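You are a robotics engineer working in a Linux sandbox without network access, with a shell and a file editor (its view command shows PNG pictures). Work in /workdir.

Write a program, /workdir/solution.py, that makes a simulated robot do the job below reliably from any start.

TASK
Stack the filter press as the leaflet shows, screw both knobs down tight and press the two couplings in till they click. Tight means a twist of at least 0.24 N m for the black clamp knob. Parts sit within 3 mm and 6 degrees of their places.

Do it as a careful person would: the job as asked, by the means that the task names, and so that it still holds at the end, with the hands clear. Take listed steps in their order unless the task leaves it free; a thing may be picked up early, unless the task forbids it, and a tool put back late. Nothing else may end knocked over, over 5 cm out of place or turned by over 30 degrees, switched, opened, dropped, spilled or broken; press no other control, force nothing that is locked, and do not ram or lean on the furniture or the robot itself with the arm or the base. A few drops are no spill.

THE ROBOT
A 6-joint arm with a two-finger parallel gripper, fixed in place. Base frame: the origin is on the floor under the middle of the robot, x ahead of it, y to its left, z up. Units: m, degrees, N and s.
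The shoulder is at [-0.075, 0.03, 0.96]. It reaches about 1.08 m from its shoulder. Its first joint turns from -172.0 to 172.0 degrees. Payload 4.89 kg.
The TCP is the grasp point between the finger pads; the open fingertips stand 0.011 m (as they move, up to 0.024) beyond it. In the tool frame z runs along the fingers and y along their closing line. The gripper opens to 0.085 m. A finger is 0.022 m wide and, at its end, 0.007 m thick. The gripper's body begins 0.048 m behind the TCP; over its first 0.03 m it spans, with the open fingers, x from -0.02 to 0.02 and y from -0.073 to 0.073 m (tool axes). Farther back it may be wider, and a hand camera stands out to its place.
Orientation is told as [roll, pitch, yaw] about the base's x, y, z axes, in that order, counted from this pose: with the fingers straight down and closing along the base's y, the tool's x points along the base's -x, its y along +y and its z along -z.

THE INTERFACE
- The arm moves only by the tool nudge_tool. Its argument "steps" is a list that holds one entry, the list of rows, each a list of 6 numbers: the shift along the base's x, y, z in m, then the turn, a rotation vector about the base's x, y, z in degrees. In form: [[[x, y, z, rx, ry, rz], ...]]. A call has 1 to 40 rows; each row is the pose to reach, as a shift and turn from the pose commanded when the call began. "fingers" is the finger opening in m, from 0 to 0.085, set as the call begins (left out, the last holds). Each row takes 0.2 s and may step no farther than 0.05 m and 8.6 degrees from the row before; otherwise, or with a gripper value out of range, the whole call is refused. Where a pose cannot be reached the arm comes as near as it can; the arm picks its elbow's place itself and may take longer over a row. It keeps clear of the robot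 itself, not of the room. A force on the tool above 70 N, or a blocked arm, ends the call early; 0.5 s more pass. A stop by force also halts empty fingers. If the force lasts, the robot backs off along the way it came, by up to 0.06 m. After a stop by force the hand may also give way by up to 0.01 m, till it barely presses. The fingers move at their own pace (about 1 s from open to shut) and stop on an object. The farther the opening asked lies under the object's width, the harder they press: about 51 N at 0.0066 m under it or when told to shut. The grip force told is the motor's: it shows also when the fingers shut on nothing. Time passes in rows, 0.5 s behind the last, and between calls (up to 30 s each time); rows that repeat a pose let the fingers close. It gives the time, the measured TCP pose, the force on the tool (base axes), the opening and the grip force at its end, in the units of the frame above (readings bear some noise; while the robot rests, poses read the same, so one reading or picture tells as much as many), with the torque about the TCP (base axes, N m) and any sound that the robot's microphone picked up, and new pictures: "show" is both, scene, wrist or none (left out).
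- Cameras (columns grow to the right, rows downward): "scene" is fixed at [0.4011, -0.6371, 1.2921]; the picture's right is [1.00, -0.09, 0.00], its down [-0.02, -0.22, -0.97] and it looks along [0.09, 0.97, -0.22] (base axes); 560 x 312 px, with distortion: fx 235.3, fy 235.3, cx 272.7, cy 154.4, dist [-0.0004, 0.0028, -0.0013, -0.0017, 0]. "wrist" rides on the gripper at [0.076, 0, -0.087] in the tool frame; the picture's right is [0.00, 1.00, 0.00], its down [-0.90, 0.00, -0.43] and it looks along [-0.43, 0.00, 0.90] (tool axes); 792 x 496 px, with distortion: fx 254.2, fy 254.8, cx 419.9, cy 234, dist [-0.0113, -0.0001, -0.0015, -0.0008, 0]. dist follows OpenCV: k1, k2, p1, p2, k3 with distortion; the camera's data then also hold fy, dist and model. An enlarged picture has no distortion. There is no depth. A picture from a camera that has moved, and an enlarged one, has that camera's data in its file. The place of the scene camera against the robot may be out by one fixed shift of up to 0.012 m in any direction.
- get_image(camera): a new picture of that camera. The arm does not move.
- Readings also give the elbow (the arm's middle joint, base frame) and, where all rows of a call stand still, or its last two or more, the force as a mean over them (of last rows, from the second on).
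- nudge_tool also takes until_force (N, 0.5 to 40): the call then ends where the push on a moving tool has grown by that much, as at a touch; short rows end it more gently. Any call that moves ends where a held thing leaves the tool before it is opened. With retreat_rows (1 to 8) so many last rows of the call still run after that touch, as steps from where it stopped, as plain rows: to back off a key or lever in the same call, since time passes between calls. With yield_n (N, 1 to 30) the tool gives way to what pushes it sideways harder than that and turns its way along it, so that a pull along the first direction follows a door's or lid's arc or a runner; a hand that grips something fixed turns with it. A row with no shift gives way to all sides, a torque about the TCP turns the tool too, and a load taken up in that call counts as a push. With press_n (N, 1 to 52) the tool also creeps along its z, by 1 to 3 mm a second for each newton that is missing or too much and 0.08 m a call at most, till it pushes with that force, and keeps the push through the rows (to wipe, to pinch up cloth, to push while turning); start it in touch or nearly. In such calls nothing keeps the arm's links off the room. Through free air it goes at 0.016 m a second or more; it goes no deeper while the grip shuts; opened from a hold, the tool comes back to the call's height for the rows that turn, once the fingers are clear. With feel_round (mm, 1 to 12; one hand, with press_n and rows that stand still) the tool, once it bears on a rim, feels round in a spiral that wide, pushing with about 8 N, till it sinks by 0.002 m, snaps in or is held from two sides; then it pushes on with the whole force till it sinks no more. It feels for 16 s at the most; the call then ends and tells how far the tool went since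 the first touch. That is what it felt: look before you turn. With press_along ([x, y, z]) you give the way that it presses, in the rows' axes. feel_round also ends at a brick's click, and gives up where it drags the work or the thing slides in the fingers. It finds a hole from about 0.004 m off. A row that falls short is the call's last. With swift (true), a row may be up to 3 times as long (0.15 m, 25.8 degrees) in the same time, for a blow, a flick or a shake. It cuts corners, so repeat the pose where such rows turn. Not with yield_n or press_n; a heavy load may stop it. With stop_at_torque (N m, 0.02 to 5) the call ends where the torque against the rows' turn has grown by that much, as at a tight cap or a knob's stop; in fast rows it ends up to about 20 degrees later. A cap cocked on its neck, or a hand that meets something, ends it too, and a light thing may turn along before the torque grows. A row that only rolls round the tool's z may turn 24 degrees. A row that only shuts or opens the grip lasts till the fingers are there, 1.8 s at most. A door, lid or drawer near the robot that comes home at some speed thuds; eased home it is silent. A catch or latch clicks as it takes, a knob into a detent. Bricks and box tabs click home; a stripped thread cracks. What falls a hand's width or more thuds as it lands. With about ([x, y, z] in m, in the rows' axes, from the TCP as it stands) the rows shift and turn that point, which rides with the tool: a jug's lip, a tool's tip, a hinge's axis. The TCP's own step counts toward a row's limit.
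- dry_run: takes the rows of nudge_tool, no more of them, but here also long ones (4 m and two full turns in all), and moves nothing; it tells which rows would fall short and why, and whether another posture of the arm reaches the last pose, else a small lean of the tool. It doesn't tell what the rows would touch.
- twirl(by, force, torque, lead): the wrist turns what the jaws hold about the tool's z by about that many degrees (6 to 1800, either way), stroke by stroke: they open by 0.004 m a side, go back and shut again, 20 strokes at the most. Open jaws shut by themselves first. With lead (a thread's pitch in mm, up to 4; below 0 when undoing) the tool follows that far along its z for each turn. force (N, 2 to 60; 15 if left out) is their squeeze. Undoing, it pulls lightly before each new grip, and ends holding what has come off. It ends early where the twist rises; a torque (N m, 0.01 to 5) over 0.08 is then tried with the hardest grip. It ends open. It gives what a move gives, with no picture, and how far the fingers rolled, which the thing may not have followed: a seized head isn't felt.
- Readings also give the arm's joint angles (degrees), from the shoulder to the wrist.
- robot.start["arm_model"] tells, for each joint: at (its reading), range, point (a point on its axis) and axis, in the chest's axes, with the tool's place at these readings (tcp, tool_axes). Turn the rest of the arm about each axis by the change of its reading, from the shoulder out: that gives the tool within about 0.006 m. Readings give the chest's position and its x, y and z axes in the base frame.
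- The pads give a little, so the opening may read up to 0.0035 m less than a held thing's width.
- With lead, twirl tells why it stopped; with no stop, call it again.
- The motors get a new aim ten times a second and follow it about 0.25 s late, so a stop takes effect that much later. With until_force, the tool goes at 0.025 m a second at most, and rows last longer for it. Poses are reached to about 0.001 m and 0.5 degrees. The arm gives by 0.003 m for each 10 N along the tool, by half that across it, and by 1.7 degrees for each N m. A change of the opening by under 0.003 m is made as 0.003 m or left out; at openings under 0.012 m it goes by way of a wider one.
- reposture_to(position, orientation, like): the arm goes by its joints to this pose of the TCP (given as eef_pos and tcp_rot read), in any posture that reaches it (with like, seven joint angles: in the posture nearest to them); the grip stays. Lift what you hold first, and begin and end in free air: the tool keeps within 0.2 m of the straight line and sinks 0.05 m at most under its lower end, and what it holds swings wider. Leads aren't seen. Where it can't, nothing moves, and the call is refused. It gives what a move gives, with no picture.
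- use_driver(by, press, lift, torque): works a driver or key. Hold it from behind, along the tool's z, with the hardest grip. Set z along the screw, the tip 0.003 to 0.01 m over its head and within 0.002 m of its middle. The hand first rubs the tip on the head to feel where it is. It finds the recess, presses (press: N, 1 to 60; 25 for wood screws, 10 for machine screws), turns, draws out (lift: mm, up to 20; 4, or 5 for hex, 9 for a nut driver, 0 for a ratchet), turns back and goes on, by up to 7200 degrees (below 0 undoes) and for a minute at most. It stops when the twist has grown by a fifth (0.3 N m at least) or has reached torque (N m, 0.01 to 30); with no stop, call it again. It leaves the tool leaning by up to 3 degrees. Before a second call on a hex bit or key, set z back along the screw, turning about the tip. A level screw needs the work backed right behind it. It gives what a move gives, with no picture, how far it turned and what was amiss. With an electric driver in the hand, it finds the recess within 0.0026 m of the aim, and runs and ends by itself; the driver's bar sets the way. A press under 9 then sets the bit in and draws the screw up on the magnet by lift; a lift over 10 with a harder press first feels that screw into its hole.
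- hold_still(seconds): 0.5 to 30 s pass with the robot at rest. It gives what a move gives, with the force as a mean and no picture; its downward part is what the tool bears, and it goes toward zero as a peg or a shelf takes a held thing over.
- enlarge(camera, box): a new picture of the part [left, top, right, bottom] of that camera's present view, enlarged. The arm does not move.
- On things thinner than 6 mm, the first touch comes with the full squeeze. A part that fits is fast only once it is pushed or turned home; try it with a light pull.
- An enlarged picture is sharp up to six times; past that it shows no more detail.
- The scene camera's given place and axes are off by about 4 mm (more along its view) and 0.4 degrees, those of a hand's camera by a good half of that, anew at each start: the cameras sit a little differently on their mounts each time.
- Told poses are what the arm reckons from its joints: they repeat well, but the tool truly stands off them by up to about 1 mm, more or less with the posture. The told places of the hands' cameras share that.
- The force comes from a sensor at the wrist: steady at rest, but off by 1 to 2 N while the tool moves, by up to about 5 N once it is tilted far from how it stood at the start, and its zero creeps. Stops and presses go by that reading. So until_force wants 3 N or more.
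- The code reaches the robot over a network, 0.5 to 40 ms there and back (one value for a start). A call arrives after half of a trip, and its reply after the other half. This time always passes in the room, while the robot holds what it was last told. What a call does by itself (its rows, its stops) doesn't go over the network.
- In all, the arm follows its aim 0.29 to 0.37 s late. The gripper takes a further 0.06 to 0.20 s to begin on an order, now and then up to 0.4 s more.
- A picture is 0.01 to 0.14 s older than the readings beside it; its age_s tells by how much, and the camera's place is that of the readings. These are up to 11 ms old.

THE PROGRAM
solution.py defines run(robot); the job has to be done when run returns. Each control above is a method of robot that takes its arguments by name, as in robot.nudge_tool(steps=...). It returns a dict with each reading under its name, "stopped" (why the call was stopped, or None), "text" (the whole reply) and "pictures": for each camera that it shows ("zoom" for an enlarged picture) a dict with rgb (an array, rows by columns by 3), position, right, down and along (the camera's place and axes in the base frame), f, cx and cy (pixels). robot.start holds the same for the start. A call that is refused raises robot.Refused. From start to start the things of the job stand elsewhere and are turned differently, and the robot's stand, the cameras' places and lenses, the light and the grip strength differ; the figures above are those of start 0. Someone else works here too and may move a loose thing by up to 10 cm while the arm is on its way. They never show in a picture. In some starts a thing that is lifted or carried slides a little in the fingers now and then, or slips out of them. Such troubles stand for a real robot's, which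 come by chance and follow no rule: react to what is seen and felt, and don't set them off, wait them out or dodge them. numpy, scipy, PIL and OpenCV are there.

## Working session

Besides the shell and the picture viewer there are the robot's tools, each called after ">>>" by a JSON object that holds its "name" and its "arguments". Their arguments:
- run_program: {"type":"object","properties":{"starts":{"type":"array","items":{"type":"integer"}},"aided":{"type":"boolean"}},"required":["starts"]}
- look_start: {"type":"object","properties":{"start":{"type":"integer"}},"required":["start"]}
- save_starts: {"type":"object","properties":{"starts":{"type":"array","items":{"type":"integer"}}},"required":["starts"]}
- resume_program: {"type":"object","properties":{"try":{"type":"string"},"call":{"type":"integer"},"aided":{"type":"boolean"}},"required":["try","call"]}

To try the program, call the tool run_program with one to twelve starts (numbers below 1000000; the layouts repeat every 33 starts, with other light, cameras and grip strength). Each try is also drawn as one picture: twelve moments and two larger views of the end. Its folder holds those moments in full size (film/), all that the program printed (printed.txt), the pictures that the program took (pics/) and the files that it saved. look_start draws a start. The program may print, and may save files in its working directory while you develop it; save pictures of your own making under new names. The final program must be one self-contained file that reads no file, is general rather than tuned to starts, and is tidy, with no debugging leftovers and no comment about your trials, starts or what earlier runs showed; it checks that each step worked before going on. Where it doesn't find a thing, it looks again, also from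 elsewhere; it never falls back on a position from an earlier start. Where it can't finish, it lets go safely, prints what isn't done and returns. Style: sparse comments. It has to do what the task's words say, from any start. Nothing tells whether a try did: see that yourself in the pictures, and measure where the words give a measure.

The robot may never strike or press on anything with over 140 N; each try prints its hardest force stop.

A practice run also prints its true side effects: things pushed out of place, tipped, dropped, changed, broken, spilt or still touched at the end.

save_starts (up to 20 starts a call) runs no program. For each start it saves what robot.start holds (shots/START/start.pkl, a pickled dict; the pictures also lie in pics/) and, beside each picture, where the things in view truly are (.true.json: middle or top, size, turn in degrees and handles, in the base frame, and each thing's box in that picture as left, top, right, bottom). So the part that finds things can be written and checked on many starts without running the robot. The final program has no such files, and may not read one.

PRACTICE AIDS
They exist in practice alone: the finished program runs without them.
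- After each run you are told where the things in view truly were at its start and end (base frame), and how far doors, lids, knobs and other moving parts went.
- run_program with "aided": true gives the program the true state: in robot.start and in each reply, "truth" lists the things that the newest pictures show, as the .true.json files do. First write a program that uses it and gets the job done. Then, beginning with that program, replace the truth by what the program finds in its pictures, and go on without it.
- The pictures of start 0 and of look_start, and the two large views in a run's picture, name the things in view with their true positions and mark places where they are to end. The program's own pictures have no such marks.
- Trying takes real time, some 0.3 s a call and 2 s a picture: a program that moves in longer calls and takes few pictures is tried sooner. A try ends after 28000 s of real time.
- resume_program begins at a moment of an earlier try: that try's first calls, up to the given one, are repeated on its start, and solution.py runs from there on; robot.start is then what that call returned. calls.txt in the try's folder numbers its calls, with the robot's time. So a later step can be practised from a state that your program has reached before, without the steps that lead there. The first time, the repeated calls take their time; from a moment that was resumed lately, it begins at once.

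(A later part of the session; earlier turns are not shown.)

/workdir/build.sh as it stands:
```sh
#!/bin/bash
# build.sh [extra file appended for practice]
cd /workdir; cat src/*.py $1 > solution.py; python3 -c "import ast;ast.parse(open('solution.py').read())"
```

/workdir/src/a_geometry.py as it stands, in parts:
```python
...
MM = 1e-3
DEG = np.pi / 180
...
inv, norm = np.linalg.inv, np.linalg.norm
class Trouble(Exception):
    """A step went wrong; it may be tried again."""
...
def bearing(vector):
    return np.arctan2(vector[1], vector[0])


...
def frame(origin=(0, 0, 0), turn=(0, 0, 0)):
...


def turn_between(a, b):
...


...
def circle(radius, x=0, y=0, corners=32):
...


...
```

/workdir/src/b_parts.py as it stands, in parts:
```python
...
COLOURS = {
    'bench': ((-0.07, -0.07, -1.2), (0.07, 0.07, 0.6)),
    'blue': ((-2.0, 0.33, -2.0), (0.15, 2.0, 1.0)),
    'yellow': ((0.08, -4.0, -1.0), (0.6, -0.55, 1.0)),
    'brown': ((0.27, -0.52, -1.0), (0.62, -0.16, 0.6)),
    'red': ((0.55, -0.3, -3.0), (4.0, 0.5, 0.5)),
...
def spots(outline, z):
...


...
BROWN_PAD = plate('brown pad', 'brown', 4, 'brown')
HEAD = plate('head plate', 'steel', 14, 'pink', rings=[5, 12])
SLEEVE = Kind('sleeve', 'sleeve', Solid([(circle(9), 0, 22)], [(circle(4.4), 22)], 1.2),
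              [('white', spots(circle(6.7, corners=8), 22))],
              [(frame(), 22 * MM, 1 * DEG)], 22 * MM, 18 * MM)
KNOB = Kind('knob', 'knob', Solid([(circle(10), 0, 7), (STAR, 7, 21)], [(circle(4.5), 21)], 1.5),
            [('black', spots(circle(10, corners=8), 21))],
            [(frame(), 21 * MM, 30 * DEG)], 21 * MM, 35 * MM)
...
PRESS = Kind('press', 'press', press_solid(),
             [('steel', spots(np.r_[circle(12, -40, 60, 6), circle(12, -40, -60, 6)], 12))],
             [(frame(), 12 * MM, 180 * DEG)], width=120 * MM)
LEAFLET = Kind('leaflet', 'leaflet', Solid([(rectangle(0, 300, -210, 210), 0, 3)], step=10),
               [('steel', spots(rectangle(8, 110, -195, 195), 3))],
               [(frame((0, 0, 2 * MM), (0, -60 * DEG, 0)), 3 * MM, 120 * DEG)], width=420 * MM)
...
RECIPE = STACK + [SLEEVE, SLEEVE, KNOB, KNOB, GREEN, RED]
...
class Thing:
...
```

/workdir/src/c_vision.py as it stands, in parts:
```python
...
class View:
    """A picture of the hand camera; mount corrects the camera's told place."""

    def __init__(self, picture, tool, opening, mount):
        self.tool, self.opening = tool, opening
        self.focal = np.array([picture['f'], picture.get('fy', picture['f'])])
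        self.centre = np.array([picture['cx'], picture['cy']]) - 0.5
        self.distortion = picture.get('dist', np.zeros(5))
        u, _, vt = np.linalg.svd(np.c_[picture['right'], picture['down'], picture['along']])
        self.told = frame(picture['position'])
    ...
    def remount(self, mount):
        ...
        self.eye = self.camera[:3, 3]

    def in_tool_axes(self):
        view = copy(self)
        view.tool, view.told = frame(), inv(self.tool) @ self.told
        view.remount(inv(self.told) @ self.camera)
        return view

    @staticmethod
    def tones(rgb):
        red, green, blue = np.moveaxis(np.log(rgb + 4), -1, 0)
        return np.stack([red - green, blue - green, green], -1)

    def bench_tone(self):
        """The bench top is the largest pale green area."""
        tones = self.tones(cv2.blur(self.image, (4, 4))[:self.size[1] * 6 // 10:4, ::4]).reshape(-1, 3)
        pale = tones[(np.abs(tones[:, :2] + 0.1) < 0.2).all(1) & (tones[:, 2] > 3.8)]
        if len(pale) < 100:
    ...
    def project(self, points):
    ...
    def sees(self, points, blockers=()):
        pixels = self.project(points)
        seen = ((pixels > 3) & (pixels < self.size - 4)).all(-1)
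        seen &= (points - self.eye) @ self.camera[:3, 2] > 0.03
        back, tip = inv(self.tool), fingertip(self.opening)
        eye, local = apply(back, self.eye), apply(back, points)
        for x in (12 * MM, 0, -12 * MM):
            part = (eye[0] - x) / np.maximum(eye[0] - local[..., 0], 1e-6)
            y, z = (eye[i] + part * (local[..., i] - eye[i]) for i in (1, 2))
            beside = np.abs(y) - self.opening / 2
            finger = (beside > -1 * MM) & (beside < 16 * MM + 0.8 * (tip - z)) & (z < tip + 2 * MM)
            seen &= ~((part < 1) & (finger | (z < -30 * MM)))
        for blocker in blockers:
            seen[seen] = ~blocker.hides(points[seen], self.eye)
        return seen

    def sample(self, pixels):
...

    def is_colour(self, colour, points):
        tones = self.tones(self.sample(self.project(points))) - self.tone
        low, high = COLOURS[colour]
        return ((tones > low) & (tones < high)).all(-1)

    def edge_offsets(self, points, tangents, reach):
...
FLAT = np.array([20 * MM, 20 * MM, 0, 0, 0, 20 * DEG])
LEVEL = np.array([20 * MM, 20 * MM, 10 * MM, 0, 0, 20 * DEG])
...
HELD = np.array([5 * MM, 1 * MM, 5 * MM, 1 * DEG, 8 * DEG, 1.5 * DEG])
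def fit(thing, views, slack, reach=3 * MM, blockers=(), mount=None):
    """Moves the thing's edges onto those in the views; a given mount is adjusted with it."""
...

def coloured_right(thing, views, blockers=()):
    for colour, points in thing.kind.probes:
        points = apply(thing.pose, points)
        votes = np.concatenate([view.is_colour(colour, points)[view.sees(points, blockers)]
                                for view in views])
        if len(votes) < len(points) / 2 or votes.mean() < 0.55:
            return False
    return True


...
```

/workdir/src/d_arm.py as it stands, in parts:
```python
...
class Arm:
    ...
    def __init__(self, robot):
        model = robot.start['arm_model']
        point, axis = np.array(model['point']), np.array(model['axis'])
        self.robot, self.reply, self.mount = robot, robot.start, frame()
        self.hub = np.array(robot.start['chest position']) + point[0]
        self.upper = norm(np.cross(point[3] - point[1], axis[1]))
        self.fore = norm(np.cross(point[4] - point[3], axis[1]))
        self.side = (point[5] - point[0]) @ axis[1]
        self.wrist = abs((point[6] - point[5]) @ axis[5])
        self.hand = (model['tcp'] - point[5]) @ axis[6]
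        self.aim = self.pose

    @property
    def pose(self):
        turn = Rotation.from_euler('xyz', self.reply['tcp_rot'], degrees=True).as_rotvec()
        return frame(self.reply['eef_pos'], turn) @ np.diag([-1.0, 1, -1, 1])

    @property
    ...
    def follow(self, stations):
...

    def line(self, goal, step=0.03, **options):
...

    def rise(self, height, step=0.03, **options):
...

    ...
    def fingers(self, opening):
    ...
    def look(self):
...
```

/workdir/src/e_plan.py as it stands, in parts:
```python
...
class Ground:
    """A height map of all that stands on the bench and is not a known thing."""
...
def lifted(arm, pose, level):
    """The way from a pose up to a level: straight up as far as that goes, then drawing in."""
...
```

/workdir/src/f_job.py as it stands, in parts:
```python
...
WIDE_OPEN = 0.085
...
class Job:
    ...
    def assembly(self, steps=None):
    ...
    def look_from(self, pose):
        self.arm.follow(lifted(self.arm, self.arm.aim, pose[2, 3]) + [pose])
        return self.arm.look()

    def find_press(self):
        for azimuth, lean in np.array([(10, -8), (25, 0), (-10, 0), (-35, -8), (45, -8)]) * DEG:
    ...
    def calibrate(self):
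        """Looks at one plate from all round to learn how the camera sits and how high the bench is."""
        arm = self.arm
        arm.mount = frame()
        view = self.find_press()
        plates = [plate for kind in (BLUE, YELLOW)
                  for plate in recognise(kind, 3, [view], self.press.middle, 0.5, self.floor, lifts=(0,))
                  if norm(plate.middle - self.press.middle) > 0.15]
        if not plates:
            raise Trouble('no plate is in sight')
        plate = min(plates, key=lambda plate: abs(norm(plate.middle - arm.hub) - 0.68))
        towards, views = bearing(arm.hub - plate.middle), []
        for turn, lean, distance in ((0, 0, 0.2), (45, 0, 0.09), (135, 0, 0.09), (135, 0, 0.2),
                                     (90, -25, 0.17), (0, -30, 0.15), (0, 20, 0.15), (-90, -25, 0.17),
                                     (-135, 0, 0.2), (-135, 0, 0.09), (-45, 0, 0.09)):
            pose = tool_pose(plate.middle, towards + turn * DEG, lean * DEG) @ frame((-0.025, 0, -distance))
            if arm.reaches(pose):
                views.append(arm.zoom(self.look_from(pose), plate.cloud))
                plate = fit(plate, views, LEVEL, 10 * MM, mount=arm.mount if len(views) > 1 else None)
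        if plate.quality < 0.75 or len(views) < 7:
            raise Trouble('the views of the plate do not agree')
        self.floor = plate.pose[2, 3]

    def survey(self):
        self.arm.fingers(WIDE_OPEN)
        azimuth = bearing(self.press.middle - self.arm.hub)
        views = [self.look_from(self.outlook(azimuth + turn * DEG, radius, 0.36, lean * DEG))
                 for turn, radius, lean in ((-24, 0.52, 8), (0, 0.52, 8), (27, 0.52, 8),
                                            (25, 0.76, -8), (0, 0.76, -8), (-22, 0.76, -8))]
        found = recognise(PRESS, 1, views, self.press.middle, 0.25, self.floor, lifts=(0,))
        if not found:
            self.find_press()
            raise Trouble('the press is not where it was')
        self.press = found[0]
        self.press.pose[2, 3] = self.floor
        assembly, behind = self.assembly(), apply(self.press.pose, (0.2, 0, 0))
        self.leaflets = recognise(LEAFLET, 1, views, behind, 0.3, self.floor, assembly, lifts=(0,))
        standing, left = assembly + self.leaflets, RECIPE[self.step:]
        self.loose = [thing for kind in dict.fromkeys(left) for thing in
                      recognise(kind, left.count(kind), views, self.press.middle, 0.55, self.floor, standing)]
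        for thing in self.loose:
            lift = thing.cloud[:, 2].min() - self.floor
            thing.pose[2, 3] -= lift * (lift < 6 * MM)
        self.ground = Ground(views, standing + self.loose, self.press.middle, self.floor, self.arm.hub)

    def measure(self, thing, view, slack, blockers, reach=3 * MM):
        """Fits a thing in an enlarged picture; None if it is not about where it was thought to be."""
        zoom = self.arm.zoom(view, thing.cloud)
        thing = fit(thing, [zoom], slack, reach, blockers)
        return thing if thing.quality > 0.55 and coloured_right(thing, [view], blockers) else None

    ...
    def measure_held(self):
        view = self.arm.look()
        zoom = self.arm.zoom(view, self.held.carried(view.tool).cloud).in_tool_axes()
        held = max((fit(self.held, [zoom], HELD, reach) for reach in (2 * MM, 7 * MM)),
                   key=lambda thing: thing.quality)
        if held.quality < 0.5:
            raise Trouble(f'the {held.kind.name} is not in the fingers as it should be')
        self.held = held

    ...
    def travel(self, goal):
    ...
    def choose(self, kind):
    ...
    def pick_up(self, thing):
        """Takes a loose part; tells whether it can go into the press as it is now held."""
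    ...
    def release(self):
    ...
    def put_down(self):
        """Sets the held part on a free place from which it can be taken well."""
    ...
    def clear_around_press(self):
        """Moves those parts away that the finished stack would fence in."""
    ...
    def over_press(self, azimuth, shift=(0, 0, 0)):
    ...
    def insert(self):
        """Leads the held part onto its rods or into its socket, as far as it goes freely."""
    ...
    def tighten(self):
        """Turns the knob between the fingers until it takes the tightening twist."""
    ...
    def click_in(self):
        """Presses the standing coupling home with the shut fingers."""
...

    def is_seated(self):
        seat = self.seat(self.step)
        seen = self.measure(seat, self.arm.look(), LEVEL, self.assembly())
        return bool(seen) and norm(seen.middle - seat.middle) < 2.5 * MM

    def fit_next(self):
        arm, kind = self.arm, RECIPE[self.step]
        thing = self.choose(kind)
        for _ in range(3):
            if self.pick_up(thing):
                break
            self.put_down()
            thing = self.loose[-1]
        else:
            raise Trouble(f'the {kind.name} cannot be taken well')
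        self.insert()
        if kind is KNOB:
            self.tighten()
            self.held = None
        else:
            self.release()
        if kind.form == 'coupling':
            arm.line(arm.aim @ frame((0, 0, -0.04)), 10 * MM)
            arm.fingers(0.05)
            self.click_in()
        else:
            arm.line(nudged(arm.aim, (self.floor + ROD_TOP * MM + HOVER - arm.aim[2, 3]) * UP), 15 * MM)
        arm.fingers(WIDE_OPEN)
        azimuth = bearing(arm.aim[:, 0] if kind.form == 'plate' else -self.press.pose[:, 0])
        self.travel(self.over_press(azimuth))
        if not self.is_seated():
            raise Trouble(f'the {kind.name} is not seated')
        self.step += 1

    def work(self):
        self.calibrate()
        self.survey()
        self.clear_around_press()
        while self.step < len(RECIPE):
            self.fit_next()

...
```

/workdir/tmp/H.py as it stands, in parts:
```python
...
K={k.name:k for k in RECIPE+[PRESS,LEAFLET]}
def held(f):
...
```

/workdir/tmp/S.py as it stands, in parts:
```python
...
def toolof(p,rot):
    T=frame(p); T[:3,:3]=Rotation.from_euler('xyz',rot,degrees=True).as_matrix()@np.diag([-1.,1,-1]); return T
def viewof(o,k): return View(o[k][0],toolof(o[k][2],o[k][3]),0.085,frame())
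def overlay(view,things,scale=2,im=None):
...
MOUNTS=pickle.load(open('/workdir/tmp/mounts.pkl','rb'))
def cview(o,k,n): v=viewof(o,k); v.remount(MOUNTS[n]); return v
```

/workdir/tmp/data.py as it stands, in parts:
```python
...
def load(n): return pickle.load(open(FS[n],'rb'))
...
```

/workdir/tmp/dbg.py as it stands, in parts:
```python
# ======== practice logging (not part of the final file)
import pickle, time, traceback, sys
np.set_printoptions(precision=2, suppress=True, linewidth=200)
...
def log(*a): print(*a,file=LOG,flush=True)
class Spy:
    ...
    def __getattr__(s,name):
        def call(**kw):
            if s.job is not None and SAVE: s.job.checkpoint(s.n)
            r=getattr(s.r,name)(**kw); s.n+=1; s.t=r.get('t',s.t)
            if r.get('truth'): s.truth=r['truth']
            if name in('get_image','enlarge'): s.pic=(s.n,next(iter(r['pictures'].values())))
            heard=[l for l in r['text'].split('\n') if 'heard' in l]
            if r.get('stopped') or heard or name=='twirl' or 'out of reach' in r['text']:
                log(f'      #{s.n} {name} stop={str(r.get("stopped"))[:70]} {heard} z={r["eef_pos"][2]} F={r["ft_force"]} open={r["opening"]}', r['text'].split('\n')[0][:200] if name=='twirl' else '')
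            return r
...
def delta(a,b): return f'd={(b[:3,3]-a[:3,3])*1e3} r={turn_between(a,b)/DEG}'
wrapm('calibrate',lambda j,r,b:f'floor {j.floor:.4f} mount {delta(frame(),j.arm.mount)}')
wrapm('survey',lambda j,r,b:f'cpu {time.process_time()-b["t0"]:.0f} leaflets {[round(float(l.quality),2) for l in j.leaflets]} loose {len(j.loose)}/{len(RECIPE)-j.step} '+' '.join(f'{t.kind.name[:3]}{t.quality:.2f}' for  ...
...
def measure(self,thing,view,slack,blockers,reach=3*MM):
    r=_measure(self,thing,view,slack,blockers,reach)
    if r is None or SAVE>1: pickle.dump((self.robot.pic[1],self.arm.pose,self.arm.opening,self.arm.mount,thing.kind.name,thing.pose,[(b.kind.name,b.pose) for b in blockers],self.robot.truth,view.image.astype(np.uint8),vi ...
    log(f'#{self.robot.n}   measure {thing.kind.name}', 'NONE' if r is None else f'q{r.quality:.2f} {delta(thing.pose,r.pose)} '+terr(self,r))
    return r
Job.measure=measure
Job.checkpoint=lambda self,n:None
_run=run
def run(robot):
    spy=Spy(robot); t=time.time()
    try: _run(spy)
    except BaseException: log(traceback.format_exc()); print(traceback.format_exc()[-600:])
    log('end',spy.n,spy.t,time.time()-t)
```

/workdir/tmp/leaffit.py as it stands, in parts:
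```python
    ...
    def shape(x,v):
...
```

View /workdir/tmp/m.png

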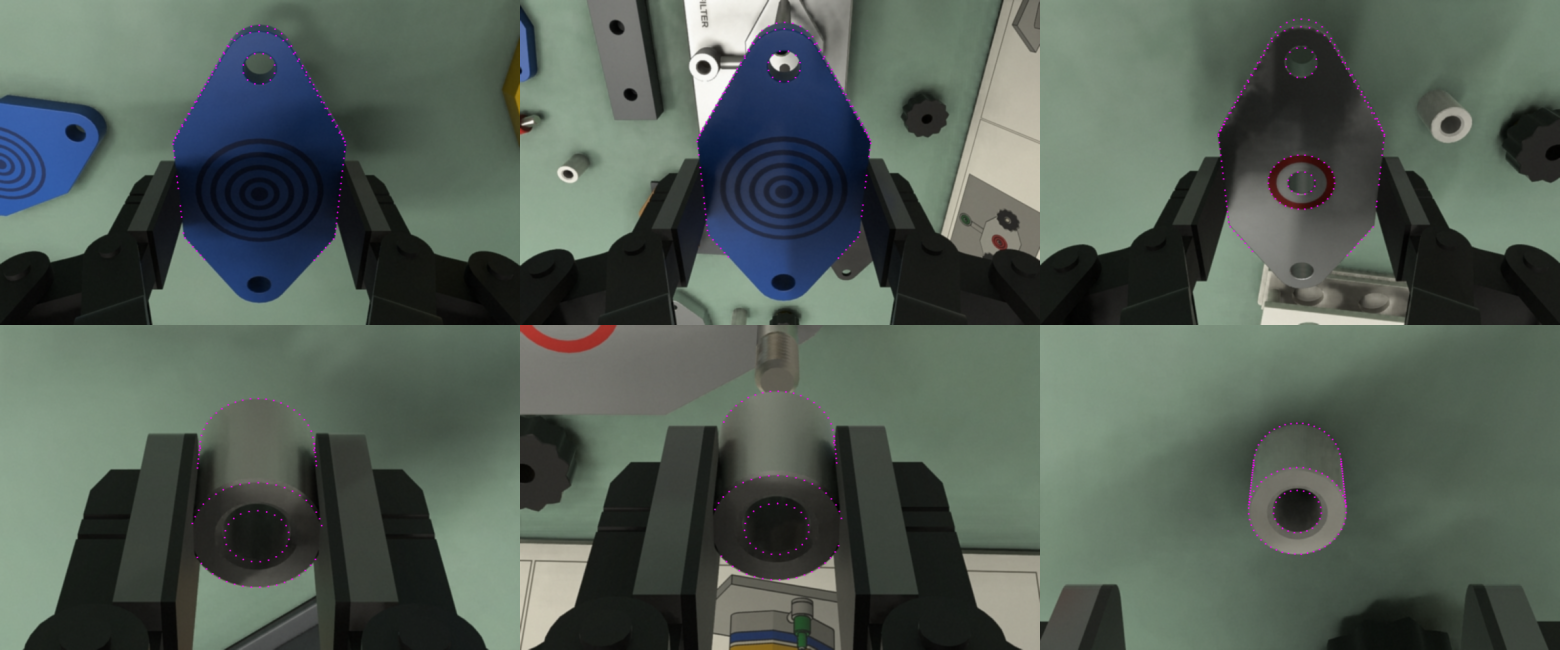

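```bash
cd /workdir/tmp; cat > t11.py <<'E'
from H import *
N=np.eye(4); N[:3,3]=(0.076,0,-0.087); a=np.arctan2(0.43,0.90); N[:3,:3]=np.c_[[0,1,0],[-np.cos(a),0,-np.sin(a)],[-np.sin(a),0,np.cos(a)]]
for f in sorted(glob.glob('/workdir/runs/019_start2/held*.pkl'))[::2]:
    v,b,a,T=held(f); c=v.tool@N
    print(f[-8:-4],'yaw %4.0f'%np.degrees(bearing(v.tool[:,0])),v.tool[:3,3].round(2),'world dp',((v.told[:3,3]-c[:3,3])*1e3).round(2),'dr',(turn_between(c,v.told)/DEG).round(2))
for n in (3,4):
  o=load(n)
  for k in KEYS[::2]+['leaf']:
    v=viewof(o,k); c=v.tool@N
    print(n,k,'yaw %4.0f'%np.degrees(bearing(v.tool[:,0])),v.tool[:3,3].round(2),'world dp',((v.told[:3,3]-c[:3,3])*1e3).round(2),'dr',(turn_between(c,v.told)/DEG).round(2))
print(o['s0'][0].keys(),o['s0'][0]['position'],o['s0'][0]['right'],o['s0'][2],o['s0'][3])
E
python3 t11.py
```

```text
0059 yaw  176 [0.48 0.01 0.81] world dp [ 0.96 -1.3   0.34] dr [0.14 0.06 0.11]
0085 yaw   86 [ 0.7  -0.34  0.82] world dp [ 0.46 -1.26  0.27] dr [0.19 0.   0.12]
0111 yaw  177 [0.85 0.15 0.81] world dp [ 0.81 -0.71  0.07] dr [0.07 0.02 0.08]
0137 yaw  109 [ 0.49 -0.12  0.81] world dp [ 0.79 -1.31  0.6 ] dr [0.18 0.06 0.05]
0163 yaw   86 [ 0.79 -0.34  0.82] world dp [ 0.45 -1.33  0.2 ] dr [ 0.12 -0.01  0.07]
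0189 yaw  175 [0.45 0.15 0.81] world dp [ 0.8  -1.06  0.33] dr [0.1  0.1  0.12]
0215 yaw -118 [0.79 0.01 0.81] world dp [ 0.23 -0.61  0.4 ] dr [0.04 0.04 0.05]
0241 yaw   87 [ 0.61 -0.33  0.82] world dp [ 0.3  -1.2   0.53] dr [ 0.15 -0.04  0.13]
0268 yaw  -95 [0.67 0.17 0.81] world dp [ 0.2  -0.66  0.3 ] dr [ 0.09 -0.03  0.08]
0295 yaw  100 [ 0.6  -0.49  0.81] world dp [ 0.55 -1.11  0.24] dr [0.14 0.05 0.14]
0321 yaw  138 [ 0.53 -0.26  0.82] world dp [ 0.61 -1.44  0.24] dr [0.16 0.03 0.1 ]
3 over yaw -170 [0.55 0.09 1.27] world dp [0.09 0.87 0.42] dr [ 0.05  0.08 -0.  ]
3 s1 yaw -134 [0.42 0.38 1.1 ] world dp [0.36 1.1  0.29] dr [ 0.05  0.06 -0.04]
3 s3 yaw -109 [0.3  0.72 1.1 ] world dp [-0.19  1.11  0.12] dr [ 0.01 -0.04  0.01]
3 s5 yaw -156 [0.75 0.31 1.1 ] world dp [0.13 0.95 0.62] dr [0.07 0.08 0.02]
3 leaf yaw -149 [0.64 0.61 1.1 ] world dp [0.01 0.98 0.5 ] dr [-0.01  0.04  0.01]
4 over yaw -170 [0.55 0.09 1.27] world dp [ 0.11 -0.88  0.62] dr [-0.07  0.07 -0.06]
4 s1 yaw -136 [0.43 0.36 1.1 ] world dp [-0.07 -0.97 -0.01] dr [-0.09  0.02 -0.11]
4 s3 yaw -111 [0.33 0.71 1.1 ] world dp [-0.13 -0.98  0.52] dr [-0.13  0.01 -0.08]
4 s5 yaw -158 [0.77 0.28 1.1 ] world dp [-0.28 -1.11  0.52] dr [-0.06  0.02 -0.12]
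4 leaf yaw -135 [0.61 0.53 1.1 ] world dp [-0.28 -1.09  0.7 ] dr [-0.1   0.06 -0.01]
dict_keys(['position', 'right', 'down', 'along', 'f', 'cx', 'cy', 'fy', 'dist', 'model', 'age_s', 'rgb']) [0.4897 0.1541 1.1968] [-0.3407  0.9402  0.0013] [0.5487, 0.1767, 1.0999] [0.1, 8.1, 20.0]
```

```bash
cd /workdir; cat > tmp/x1.py <<'E'

def run(robot):
    spy=Spy(robot); job=Job(spy); out=[]; z=Arm.zoom
    def zoom(self,view,points):
        v=z(self,view,points); out.append((spy.pic[1],self.pose,self.opening,spy.truth)); return v
    Arm.zoom=zoom
    f=globals()['fit']; last=[]
    def ff(*a,**k): r=f(*a,**k); last[:]=[r]; return r
    globals()['fit']=ff
    try: job.calibrate()
    finally: pickle.dump((out,last[0].kind.name,last[0].pose,job.arm.mount,robot.start),open('cal.pkl','wb')); print(job.floor,last[0].quality,len(out))
E
cat tmp/dbg.py tmp/x1.py > tmp/xx.py; ./build.sh tmp/xx.py
```

```text
(no output)
```

>>> {"name": "run_program", "arguments": {"starts": [2,3,4,23], "aided": true}}

```text
start 2: the program ran to its end; ended at 48 s after 35 calls; force stops 0; side effects: none; picture: runs/020_start2/film.png
truly, at the start (base frame, m): blue drain plate middle [0.491, -0.125, 0.745], turned 109.0 degrees; white filter pad middle [0.699, -0.336, 0.756], turned -94.0 degrees; yellow spacer frame middle [0.455, 0.151, 0.745], turned -5.0 degrees; blue drain plate middle [0.479, 0.006, 0.745], turned 176.0 degrees; black filter pad middle [0.789, -0.342, 0.756], turned -94.0 degrees; yellow spacer frame middle [0.667, 0.165, 0.745], turned -95.0 degrees; blue drain plate middle [0.793, 0.009, 0.745], turned -118.0 degrees; brown filter pad middle [0.61, -0.33, 0.756], turned -94.0 degrees; yellow spacer frame middle [0.854, 0.149, 0.745],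 turned 176.0 degrees; steel head plate middle [0.603, -0.491, 0.747], turned 99.0 degrees; white sleeve middle [0.529, -0.262, 0.751], turned 174.0 degrees; white sleeve middle [0.668, -0.474, 0.751], turned -35.0 degrees; black clamp knob middle [0.839, -0.207, 0.75], turned -168.0 degrees; black clamp knob middle [0.721, -0.48, 0.75], turned 21.0 degrees; red inlet coupling middle [0.486, -0.22, 0.748], turned -73.0 degrees; green outlet coupling middle [0.698, 0.054, 0.748], turned 32.0 degrees
truly, at the end (base frame, m): blue drain plate middle [0.491, -0.125, 0.745], turned 109.0 degrees; white filter pad middle [0.699, -0.336, 0.756], turned -94.0 degrees; yellow spacer frame middle [0.455, 0.151, 0.745], turned -5.0 degrees; blue drain plate middle [0.479, 0.006, 0.745], turned 176.0 degrees; black filter pad middle [0.789, -0.342, 0.756], turned -94.0 degrees; yellow spacer frame middle [0.667, 0.165, 0.745], turned -95.0 degrees; blue drain plate middle [0.793, 0.009, 0.745], turned -118.0 degrees; brown filter pad middle [0.61, -0.33, 0.756], turned -94.0 degrees; yellow spacer frame middle [0.854, 0.149, 0.745], turned 176.0 degrees; steel head plate middle [0.603, -0.491, 0.747], turned 99.0 degrees; white sleeve middle [0.529, -0.262, 0.751], turned 174.0 degrees; white sleeve middle [0.668, -0.474, 0.751], turned -35.0 degrees; black clamp knob middle [0.839, -0.207, 0.75], turned -168.0 degrees; black clamp knob middle [0.721, -0.48, 0.75], turned 21.0 degrees; red inlet coupling middle [0.486, -0.22, 0.748], turned -73.0 degrees; green outlet coupling middle [0.698, 0.054, 0.748], turned 32.0 degrees
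0.7398506433487716 0.9275590551181102 11

start 3: the program ran to its end; ended at 52 s after 36 calls; force stops 0; side effects: none; picture: runs/020_start3/film.png
truly, at the start (base frame, m): blue drain plate middle [0.361, 0.61, 0.745], turned -169.0 degrees; white filter pad middle [0.732, 0.457, 0.756], turned -59.0 degrees; yellow spacer frame middle [0.28, 0.764, 0.745], turned -169.0 degrees; blue drain plate middle [0.459, 0.72, 0.745], turned 16.0 degrees; black filter pad middle [0.809, 0.504, 0.756], turned -59.0 degrees; yellow spacer frame middle [0.371, 0.844, 0.745], turned -39.0 degrees; blue drain plate middle [0.557, 0.78, 0.745], turned -46.0 degrees; brown filter pad middle [0.655, 0.411, 0.756], turned -59.0 degrees; yellow spacer frame middle [0.527, 0.904, 0.745], turned -140.0 degrees; steel head plate middle [0.446, 0.444, 0.747], turned -97.0 degrees; green outlet coupling middle [0.542, 0.367, 0.748], turned 103.0 degrees
truly, at the end (base frame, m): blue drain plate middle [0.361, 0.61, 0.745], turned -169.0 degrees; white filter pad middle [0.732, 0.457, 0.756], turned -59.0 degrees; yellow spacer frame middle [0.28, 0.764, 0.745], turned -169.0 degrees; blue drain plate middle [0.459, 0.72, 0.745], turned 16.0 degrees; black filter pad middle [0.809, 0.504, 0.756], turned -59.0 degrees; yellow spacer frame middle [0.371, 0.844, 0.745], turned -39.0 degrees; blue drain plate middle [0.557, 0.78, 0.745], turned -46.0 degrees; brown filter pad middle [0.655, 0.411, 0.756], turned -59.0 degrees; yellow spacer frame middle [0.527, 0.904, 0.745], turned -140.0 degrees; steel head plate middle [0.446, 0.444, 0.747], turned -97.0 degrees; white sleeve middle [0.742, 0.317, 0.751], turned -6.0 degrees; green outlet coupling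 middle [0.542, 0.367, 0.748], turned 103.0 degrees; coupling block middle [0.536, 0.522, 0.749], turned -45.0 degrees; filter press base middle [0.616, 0.601, 0.817], turned -45.0 degrees; pad rest middle [0.732, 0.457, 0.747], turned -59.0 degrees; leaflet middle [0.795, 0.791, 0.873], turned -45.0 degrees
0.739115426995 0.9393617021276596 11

start 4: the program ran to its end; ended at 49 s after 35 calls; force stops 0; side effects: none; picture: runs/020_start4/film.png
truly, at the start (base frame, m): blue drain plate middle [0.246, 0.553, 0.745], turned -85.0 degrees; white filter pad middle [0.734, 0.402, 0.756], turned -45.0 degrees; yellow spacer frame middle [0.31, 0.678, 0.745], turned -23.0 degrees; blue drain plate middle [0.473, 0.624, 0.745], turned -41.0 degrees; black filter pad middle [0.798, 0.465, 0.756], turned -45.0 degrees; yellow spacer frame middle [0.375, 0.766, 0.745], turned -26.0 degrees; blue drain plate middle [0.538, 0.694, 0.745], turned -40.0 degrees; brown filter pad middle [0.67, 0.338, 0.756], turned -45.0 degrees; yellow spacer frame middle [0.481, 0.874, 0.745], turned 57.0 degrees; steel head plate middle [0.753, 0.229, 0.747], turned -88.0 degrees; white sleeve middle [0.858, 0.249, 0.751], turned 97.0 degrees; white sleeve middle [0.545, 0.295, 0.751], turned 99.0 degrees; black clamp knob middle [0.901, 0.414, 0.75], turned 113.0 degrees; black clamp knob middle [0.826, 0.344, 0.75], turned 32.0 degrees; red inlet coupling middle [0.448, 0.376, 0.748], turned -180.0 degrees; green outlet coupling middle [0.57, 0.377, 0.748], turned -161.0 degrees
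truly, at the end (base frame, m): blue drain plate middle [0.246, 0.553, 0.745], turned -85.0 degrees; white filter pad middle [0.734, 0.402, 0.756], turned -45.0 degrees; yellow spacer frame middle [0.31, 0.678, 0.745], turned -23.0 degrees; blue drain plate middle [0.473, 0.624, 0.745], turned -41.0 degrees; black filter pad middle [0.798, 0.465, 0.756], turned -45.0 degrees; yellow spacer frame middle [0.375, 0.766, 0.745], turned -26.0 degrees; blue drain plate middle [0.538, 0.694, 0.745], turned -40.0 degrees; brown filter pad middle [0.67, 0.338, 0.756], turned -45.0 degrees; yellow spacer frame middle [0.481, 0.874, 0.745], turned 57.0 degrees; steel head plate middle [0.753, 0.229, 0.747], turned -88.0 degrees; white sleeve middle [0.858, 0.249, 0.751], turned 97.0 degrees; white sleeve middle [0.545, 0.295, 0.751], turned 99.0 degrees; black clamp knob middle [0.901, 0.414, 0.75], turned 113.0 degrees; black clamp knob middle [0.826, 0.344, 0.75], turned 32.0 degrees; red inlet coupling middle [0.448, 0.376, 0.748], turned -180.0 degrees; green outlet coupling middle [0.57, 0.377, 0.748], turned -161.0 degrees
0.7403368255515343 0.9397874852420307 11

start 23: the program ran to its end; ended at 47 s after 32 calls; force stops 0; side effects: none; picture: runs/020_start23/film.png
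truly, at the start (base frame, m): blue drain plate middle [0.193, 0.505, 0.745], turned -68.0 degrees; white filter pad middle [0.555, 0.385, 0.756], turned -45.0 degrees; yellow spacer frame middle [0.147, 0.755, 0.745], turned 141.0 degrees; blue drain plate middle [0.356, 0.617, 0.745], turned -117.0 degrees; black filter pad middle [0.619, 0.448, 0.756], turned -45.0 degrees; yellow spacer frame middle [0.256, 0.766, 0.745], turned -49.0 degrees; blue drain plate middle [0.409, 0.713, 0.745], turned -43.0 degrees; brown filter pad middle [0.491, 0.322, 0.756], turned -45.0 degrees; yellow spacer frame middle [0.355, 0.936, 0.745], turned -17.0 degrees; steel head plate middle [0.742, 0.267, 0.747], turned 45.0 degrees; white sleeve middle [0.65, 0.215, 0.751], turned 62.0 degrees; white sleeve middle [0.496, 0.169, 0.751], turned -88.0 degrees; black clamp knob middle [0.819, 0.49, 0.75], turned -79.0 degrees; black clamp knob middle [0.857, 0.36, 0.75], turned 112.0 degrees; red inlet coupling middle [0.35, 0.407, 0.748], turned -122.0 degrees; green outlet coupling middle [0.215, 0.618, 0.748], turned -144.0 degrees
truly, at the end (base frame, m): blue drain plate middle [0.193, 0.505, 0.745], turned -68.0 degrees; white filter pad middle [0.555, 0.385, 0.756], turned -45.0 degrees; yellow spacer frame middle [0.147, 0.755, 0.745], turned 141.0 degrees; blue drain plate middle [0.356, 0.617, 0.745], turned -117.0 degrees; black filter pad middle [0.619, 0.448, 0.756], turned -45.0 degrees; yellow spacer frame middle [0.256, 0.766, 0.745], turned -49.0 degrees; blue drain plate middle [0.409, 0.713, 0.745], turned -43.0 degrees; brown filter pad middle [0.491, 0.322, 0.756], turned -45.0 degrees; yellow spacer frame middle [0.355, 0.936, 0.745], turned -17.0 degrees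; steel head plate middle [0.742, 0.267, 0.747], turned 45.0 degrees; white sleeve middle [0.65, 0.215, 0.751], turned 62.0 degrees; white sleeve middle [0.496, 0.169, 0.751], turned -88.0 degrees; black clamp knob middle [0.819, 0.49, 0.75], turned -79.0 degrees; black clamp knob middle [0.857, 0.36, 0.75], turned 112.0 degrees; red inlet coupling middle [0.35, 0.407, 0.748], turned -122.0 degrees; leaflet middle [0.643, 0.707, 0.873], turned -50.0 degrees
0.7398396068191598 0.9382303839732888 10
```

```bash
cd /workdir/tmp; cat > t12.py <<'E'
from H import *
for d in sorted(glob.glob('/workdir/runs/020_start*')):
    out,name,pose,mount,start=pickle.load(open(d+'/cal.pkl','rb'))
    v0=View(out[0][0],out[0][1],0.085,frame()); N=inv(v0.tool)@v0.told
    for mode in ('told','tool'):
        m=mount.copy(); vs=[View(p,T,op,m) for p,T,op,_ in out]
        if mode=='tool':
            for v in vs: v.told=v.tool@N; v.remount(m)
        t=Thing(K[name],pose)
        for i in range(2): t=fit(t,vs,LEVEL,3*MM,mount=m)
        E=np.array([(fit(t,[v],LEVEL,2*MM).middle-t.middle)*1e3 for v in vs]); F=np.array([(fit(t,[v],FLAT,2*MM).middle-t.middle)*1e3 for v in vs])
        tr=min((np.array(u['centre']) for u in out[0][3] if 'centre' in u),key=lambda c:norm(c-t.middle))
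        print(d[-7:],mode,'q%.2f'%t.quality,'LEVEL rms',E.std(0).round(2),'FLAT rms',F.std(0).round(2),'err',((t.middle-tr)*1e3).round(1))
E
python3 t12.py
```

```text
_start2 told q0.93 LEVEL rms [0.07 0.19 0.28] FLAT rms [0.05 0.16 0.  ] err [ 0.2  0.2 -0.2]
_start2 tool q0.96 LEVEL rms [0.06 0.12 0.18] FLAT rms [0.06 0.13 0.  ] err [-0.2  0.7 -0.2]
start23 told q0.94 LEVEL rms [0.2  0.23 0.36] FLAT rms [0.15 0.16 0.  ] err [-1.2 -0.7 -0.2]
start23 tool q0.90 LEVEL rms [0.24 0.13 0.42] FLAT rms [0.2  0.14 0.  ] err [-0.4 -0.4 -0.4]
_start3 told q0.94 LEVEL rms [0.13 0.15 0.38] FLAT rms [0.1  0.14 0.  ] err [ 0.4  1.1 -0.9]
_start3 tool q0.91 LEVEL rms [0.14 0.16 0.4 ] FLAT rms [0.19 0.14 0.  ] err [ 0.5  0.1 -0.9]
_start4 told q0.94 LEVEL rms [0.09 0.15 0.16] FLAT rms [0.12 0.14 0.  ] err [-0.  -1.3  0.3]
_start4 tool q0.98 LEVEL rms [0.1  0.09 0.14] FLAT rms [0.08 0.07 0.  ] err [ 0.2 -0.1 -0.1]
```

```bash
cd /workdir; python3 - <<'E'
s=open('src/c_vision.py').read()
a=s.index('    """A picture of the hand camera;'); b=s.index("    @staticmethod\n    def tones")
s=s[:a]+'''    """A picture of the hand camera; mount is the camera's pose in tool axes."""

    def __init__(self, picture, tool, opening, mount):
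        self.tool, self.opening = tool, opening
        self.focal = np.array([picture['f'], picture.get('fy', picture['f'])])
        self.centre = np.array([picture['cx'], picture['cy']]) - 0.5
        self.distortion = picture.get('dist', np.zeros(5))
        self.remount(mount)
        self.image = cv2.GaussianBlur(np.float32(picture['rgb']), (0, 0), 0.8)
        self.size = np.array(self.image.shape[1::-1])
        self.tone = self.bench_tone()

    def remount(self, mount):
        self.camera = self.tool @ mount
        self.eye = self.camera[:3, 3]

    def in_tool_axes(self):
        view = copy(self)
        view.tool = frame()
        view.remount(inv(self.tool) @ self.camera)
        return view

'''+s[b:]
s=s.replace("""    def is_colour(self, colour, points):
        tones = self.tones(self.sample(self.project(points))) - self.tone
        low, high = COLOURS[colour]
        return ((tones > low) & (tones < high)).all(-1)
""","""    def is_colour(self, colour, points, shaded=False):
        tones = self.tones(self.sample(self.project(points))) - self.tone
        low, high = COLOURS[colour]
        return ((tones > low) & (tones < high))[..., :2 if shaded else 3].all(-1)
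""")
s=s.replace("def coloured_right(thing, views, blockers=()):","def coloured_right(thing, views, blockers=(), shaded=False):").replace("view.is_colour(colour, points)[view.sees","view.is_colour(colour, points, shaded)[view.sees")
open('src/c_vision.py','w').write(s)
s=open('src/d_arm.py').read()
s=s.replace("self.robot, self.reply, self.mount = robot, robot.start, frame()","self.robot, self.reply = robot, robot.start")
s=s.replace("""        self.aim = self.pose

    @property
    def pose""","""        self.aim = self.pose
        picture = robot.start['pictures']['wrist']
        axes = Rotation.from_matrix(np.c_[picture['right'], picture['down'], picture['along']])
        self.mount = inv(self.pose) @ frame(picture['position'], axes.as_rotvec())

    @property
    def pose""")
open('src/d_arm.py','w').write(s)
s=open('src/f_job.py').read()
s=s.replace("""        arm = self.arm
        arm.mount = frame()
        view = self.find_press()""","""        arm, view = self.arm, self.find_press()""")
s=s.replace("towards, views = bearing(arm.hub - plate.middle), []","towards, views, mount = bearing(arm.hub - plate.middle), [], arm.mount.copy()")
s=s.replace("""                plate = fit(plate, views, LEVEL, 10 * MM, mount=arm.mount if len(views) > 1 else None)""","""                views[-1].remount(mount)
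                plate = fit(plate, views, LEVEL, 10 * MM, mount=mount if len(views) > 1 else None)""")
s=s.replace("self.floor = plate.pose[2, 3]","arm.mount, self.floor = mount, plate.pose[2, 3]")
s=s.replace("""        return thing if thing.quality > 0.55 and coloured_right(thing, [view], blockers) else None""","""        if thing.quality > 0.55 and coloured_right(thing, [view], blockers, shaded=True):
            return thing
        return None""")
s=s.replace("""        held = max((fit(self.held, [zoom], HELD, reach)""","""        slack = HELD * [self.held.kind is not SLEEVE, 1, 1, 1, 1, 1]
        held = max((fit(self.held, [zoom], slack, reach)""")
open('src/f_job.py','w').write(s)
s=open('src/b_parts.py').read()
s=s.replace("[(circle(4.4), 22)]","[(circle(5.5), 22)]").replace("spots(circle(6.7, corners=8), 22)","spots(circle(7.1, corners=8), 22)")
open('src/b_parts.py','w').write(s)
s=open('tmp/S.py').read()
s=s.replace("def viewof(o,k): return View(o[k][0],toolof(o[k][2],o[k][3]),0.085,frame())","""def toldof(p): return frame(p['position'],Rotation.from_matrix(np.c_[p['right'],p['down'],p['along']]).as_rotvec())
def viewof(o,k,m=frame()): T=toolof(o[k][2],o[k][3]); return View(o[k][0],T,0.085,inv(T)@toldof(o[k][0])@m)""")
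s=s.replace("def cview(o,k,n): v=viewof(o,k); v.remount(MOUNTS[n]); return v","def cview(o,k,n): return viewof(o,k,MOUNTS[n])")
open('tmp/S.py','w').write(s)
s=open('tmp/dbg.py').read()
s=s.replace("view.told,","None,").replace("mount {delta(frame(),j.arm.mount)}","mount {j.arm.mount[:3,3]*1e3}")
open('tmp/dbg.py','w').write(s)
E
cd tmp; cat > t13.py <<'E'
from H import *
ims=[]
for f in ('0295','0301'):
    pic,pose,op,mount,name,before,after,truth=pickle.load(open(f'/workdir/runs/019_start2/held{f}.pkl','rb'))
    v=View(pic,pose,op,inv(pose)@toldof(pic)@mount).in_tool_axes(); v.image=255*(v.image/255)**0.55
    ims.append(overlay(v,[Thing(HEAD,after)],2)[:,450:1150])
cv2.imwrite('m.png',np.hstack(ims)[...,::-1]); print([t for t in truth if 'head' in t['name'] or 'knob' in t['name']])
E
python3 t13.py
```

```text
[{'name': 'steel head plate', 'centre': [0.723, -0.158, 0.922], 'size': [0.114, 0.056, 0.014], 'yaw': 90.0, 'tilt': 1, 'foot_top_z': [0.914, 0.93]}, {'name': 'black clamp knob', 'centre': [0.839, -0.207, 0.75], 'size': [0.036, 0.036, 0.021], 'yaw': -168.0, 'tilt': 0, 'foot_top_z': [0.74, 0.761]}, {'name': 'black clamp knob', 'centre': [0.721, -0.48, 0.75], 'size': [0.036, 0.036, 0.021], 'yaw': 21.0, 'tilt': 0, 'foot_top_z': [0.74, 0.761]}]
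```

View /workdir/tmp/m.png

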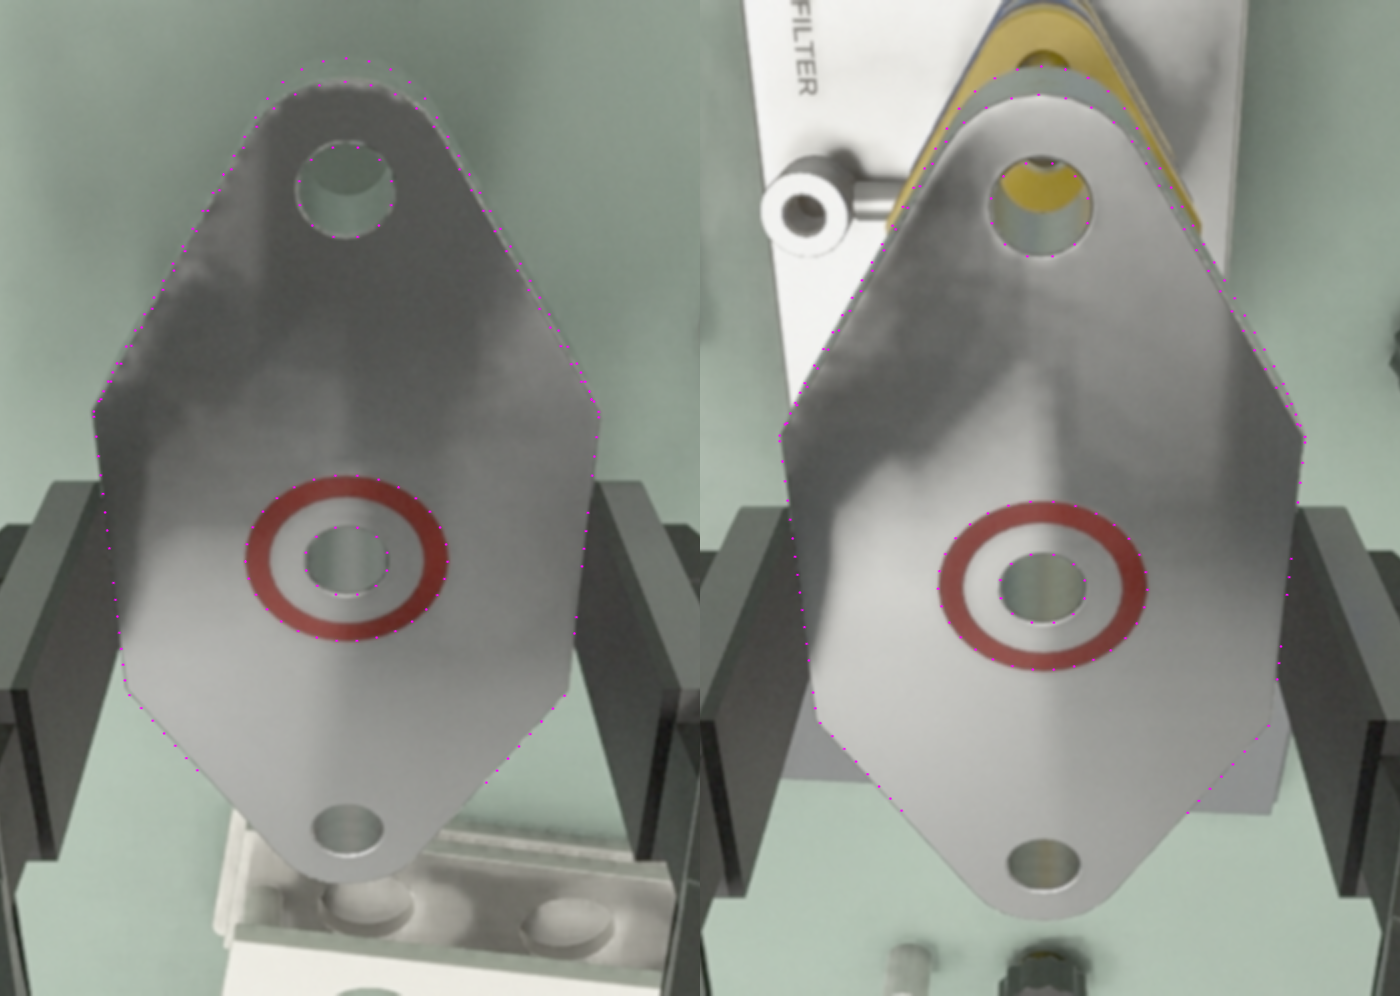

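```bash
cd /workdir; python3 - <<'E'
s=open('src/c_vision.py').read()
s=s.replace("(finger | (z < -30 * MM))","(finger | (z < np.minimum(np.abs(y) / 2 - 44 * MM, -30 * MM)))")
open('src/c_vision.py','w').write(s)
s=open('src/b_parts.py').read()
s=s.replace("rings=[5, 12]","rings=[5, 9, 12]")
open('src/b_parts.py','w').write(s)
s=open('src/f_job.py').read()
s=s[:s.index("    def is_seated(self)")]
s=s.replace("""        self.arm.fingers(WIDE_OPEN)
        azimuth = bearing(self.press.middle""","""        azimuth = bearing(self.press.middle""")
s=s.replace("""        self.arm.follow(lifted(self.arm, self.arm.aim, pose[2, 3]) + [pose])
""","""        self.arm.follow(lifted(self.arm, self.arm.aim, pose[2, 3]) + [pose])
        if not self.held and self.arm.opening < 0.08:
            self.arm.fingers(WIDE_OPEN)
""")
s+='''    def is_seated(self):
        seat = self.seat(self.step)
        azimuth = bearing(self.arm.aim[:, 0] if seat.kind.form == 'plate' else -self.press.pose[:, 0])
        self.travel(self.over_press(azimuth))
        self.arm.fingers(WIDE_OPEN)
        seen = self.measure(seat, self.arm.look(), LEVEL, self.assembly())
        return bool(seen) and norm(seen.middle - seat.middle) < 2.8 * MM

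    def fetch(self, kind):
        thing = self.choose(kind)
        for _ in range(3):
            if self.pick_up(thing):
                return
            self.put_down()
            thing = self.loose[-1]
        raise Trouble(f'the {kind.name} cannot be taken well')

    def fit_next(self):
        arm, kind = self.arm, RECIPE[self.step]
        if not self.held:
            self.fetch(kind)
        self.insert()
        if kind is KNOB:
            self.held = None
            self.tighten()
        else:
            self.release()
        if kind.form == 'coupling':
            arm.line(arm.aim @ frame((0, 0, -0.04)), 10 * MM)
            arm.fingers(0.05)
            self.click_in()
        if not self.is_seated():
            raise Trouble(f'the {kind.name} is not seated')
        self.step += 1

    def recover(self):
        """Gets the hand clear and empty, and takes stock again."""
        arm = self.arm
        if self.held and arm.opening < 0.5 * self.held.kind.width:
            self.held = None
        if not self.held:
            arm.fingers(min(arm.opening + 10 * MM, WIDE_OPEN))
        arm.rise(0.03, 10 * MM)
        self.survey()
        if self.held:
            self.put_down()
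        elif self.is_seated():
            self.step += 1

    def work(self):
        self.calibrate()
        self.survey()
        self.clear_around_press()
        self.assemble()

    def assemble(self):
        troubles = 0
        while self.step < len(RECIPE):
            try:
                self.fit_next()
            except Trouble as trouble:
                print('Trying again:', trouble)
                troubles += 1
                if troubles > 3:
                    raise
                self.recover()


def run(robot):
    job = Job(robot)
    try:
        job.work()
    except Trouble as trouble:
        print('Not done:', trouble)
'''
s=s.replace("""        if not self.held:
            arm.fingers(min(arm.opening + 10""","""        if not self.held:
            arm.fingers(min(arm.opening + 10""")
open('src/f_job.py','w').write(s)
s=open('src/d_arm.py').read()
open('src/d_arm.py','w').write(s)
s=open('tmp/dbg.py').read()
s=s.replace("            if s.job is not None and SAVE: s.job.checkpoint(s.n)\n","")
s=s.replace("Job.checkpoint=lambda self,n:None\n","""KINDS={k.name:k for k in RECIPE+[PRESS,LEAFLET]}
def pack(t): return t and (t.kind.name,t.pose,t.quality)
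def unpack(t): return t and Thing(KINDS[t[0]],t[1],t[2])
def checkpoint(j):
    g=j.ground
    pickle.dump(dict(floor=j.floor,mount=j.arm.mount,aim=j.arm.aim,step=j.step,press=pack(j.press),leaflets=[pack(t) for t in j.leaflets],loose=[pack(t) for t in j.loose],held=pack(j.held),ground=(g.low,g.floor,g.heights.astype(np.float16)),n=j.robot.n,start={k:j.robot.start[k] for k in ('arm_model','chest position')}),open(f'state{j.robot.n:04d}.pkl','wb'))
def hook(name):
    f=getattr(Job,name)
    def g(self,*a):
        checkpoint(self); log(f'--- #{self.robot.n} {name} {self.step} {RECIPE[self.step].name}')
        try: return f(self,*a)
        except Trouble as e: log('TROUBLE',e); raise
    setattr(Job,name,g)
hook('fit_next'); hook('recover')
RESUME=None
def resume(spy,f,first):
    d=pickle.load(open(f,'rb')); real=spy.start; spy.start=dict(real,**d['start'],pictures={'wrist':dict(right=[1,0,0],down=[0,1,0],along=[0,0,1],position=[0,0,0])})
    j=Job(spy); spy.n=d['n']; j.floor=d['floor']; j.arm.mount=d['mount']; j.arm.aim=d['aim']; j.step=d['step']; j.press=unpack(d['press']); j.held=unpack(d['held'])
    j.leaflets=[unpack(t) for t in d['leaflets']]; j.loose=[unpack(t) for t in d['loose']]; g=j.ground=Ground.__new__(Ground); g.low,g.floor,h=d['ground']; g.heights=np.float32(h)
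    first(j)
""")
s=s.replace("    try: _run(spy)\n","    try: resume(spy,*RESUME) if RESUME else _run(spy)\n")
s=s.replace("import pickle, time,","import pickle, time, os,")
open('tmp/dbg.py','w').write(s)
E
cat > rb.sh <<'E'
#!/bin/bash
# rb.sh run call [first=assemble]: build for resume_program
cd /workdir; (cat tmp/dbg.py; printf "RESUME=('/workdir/runs/$1/state%04d.pkl',%s)\n" $((10#$2)) "${3:-Job.assemble}"; cat ${4:-/dev/null}) > tmp/xx.py; ./build.sh tmp/xx.py
E
chmod +x rb.sh; ./build.sh tmp/dbg.py
```

```text
(no output)
```

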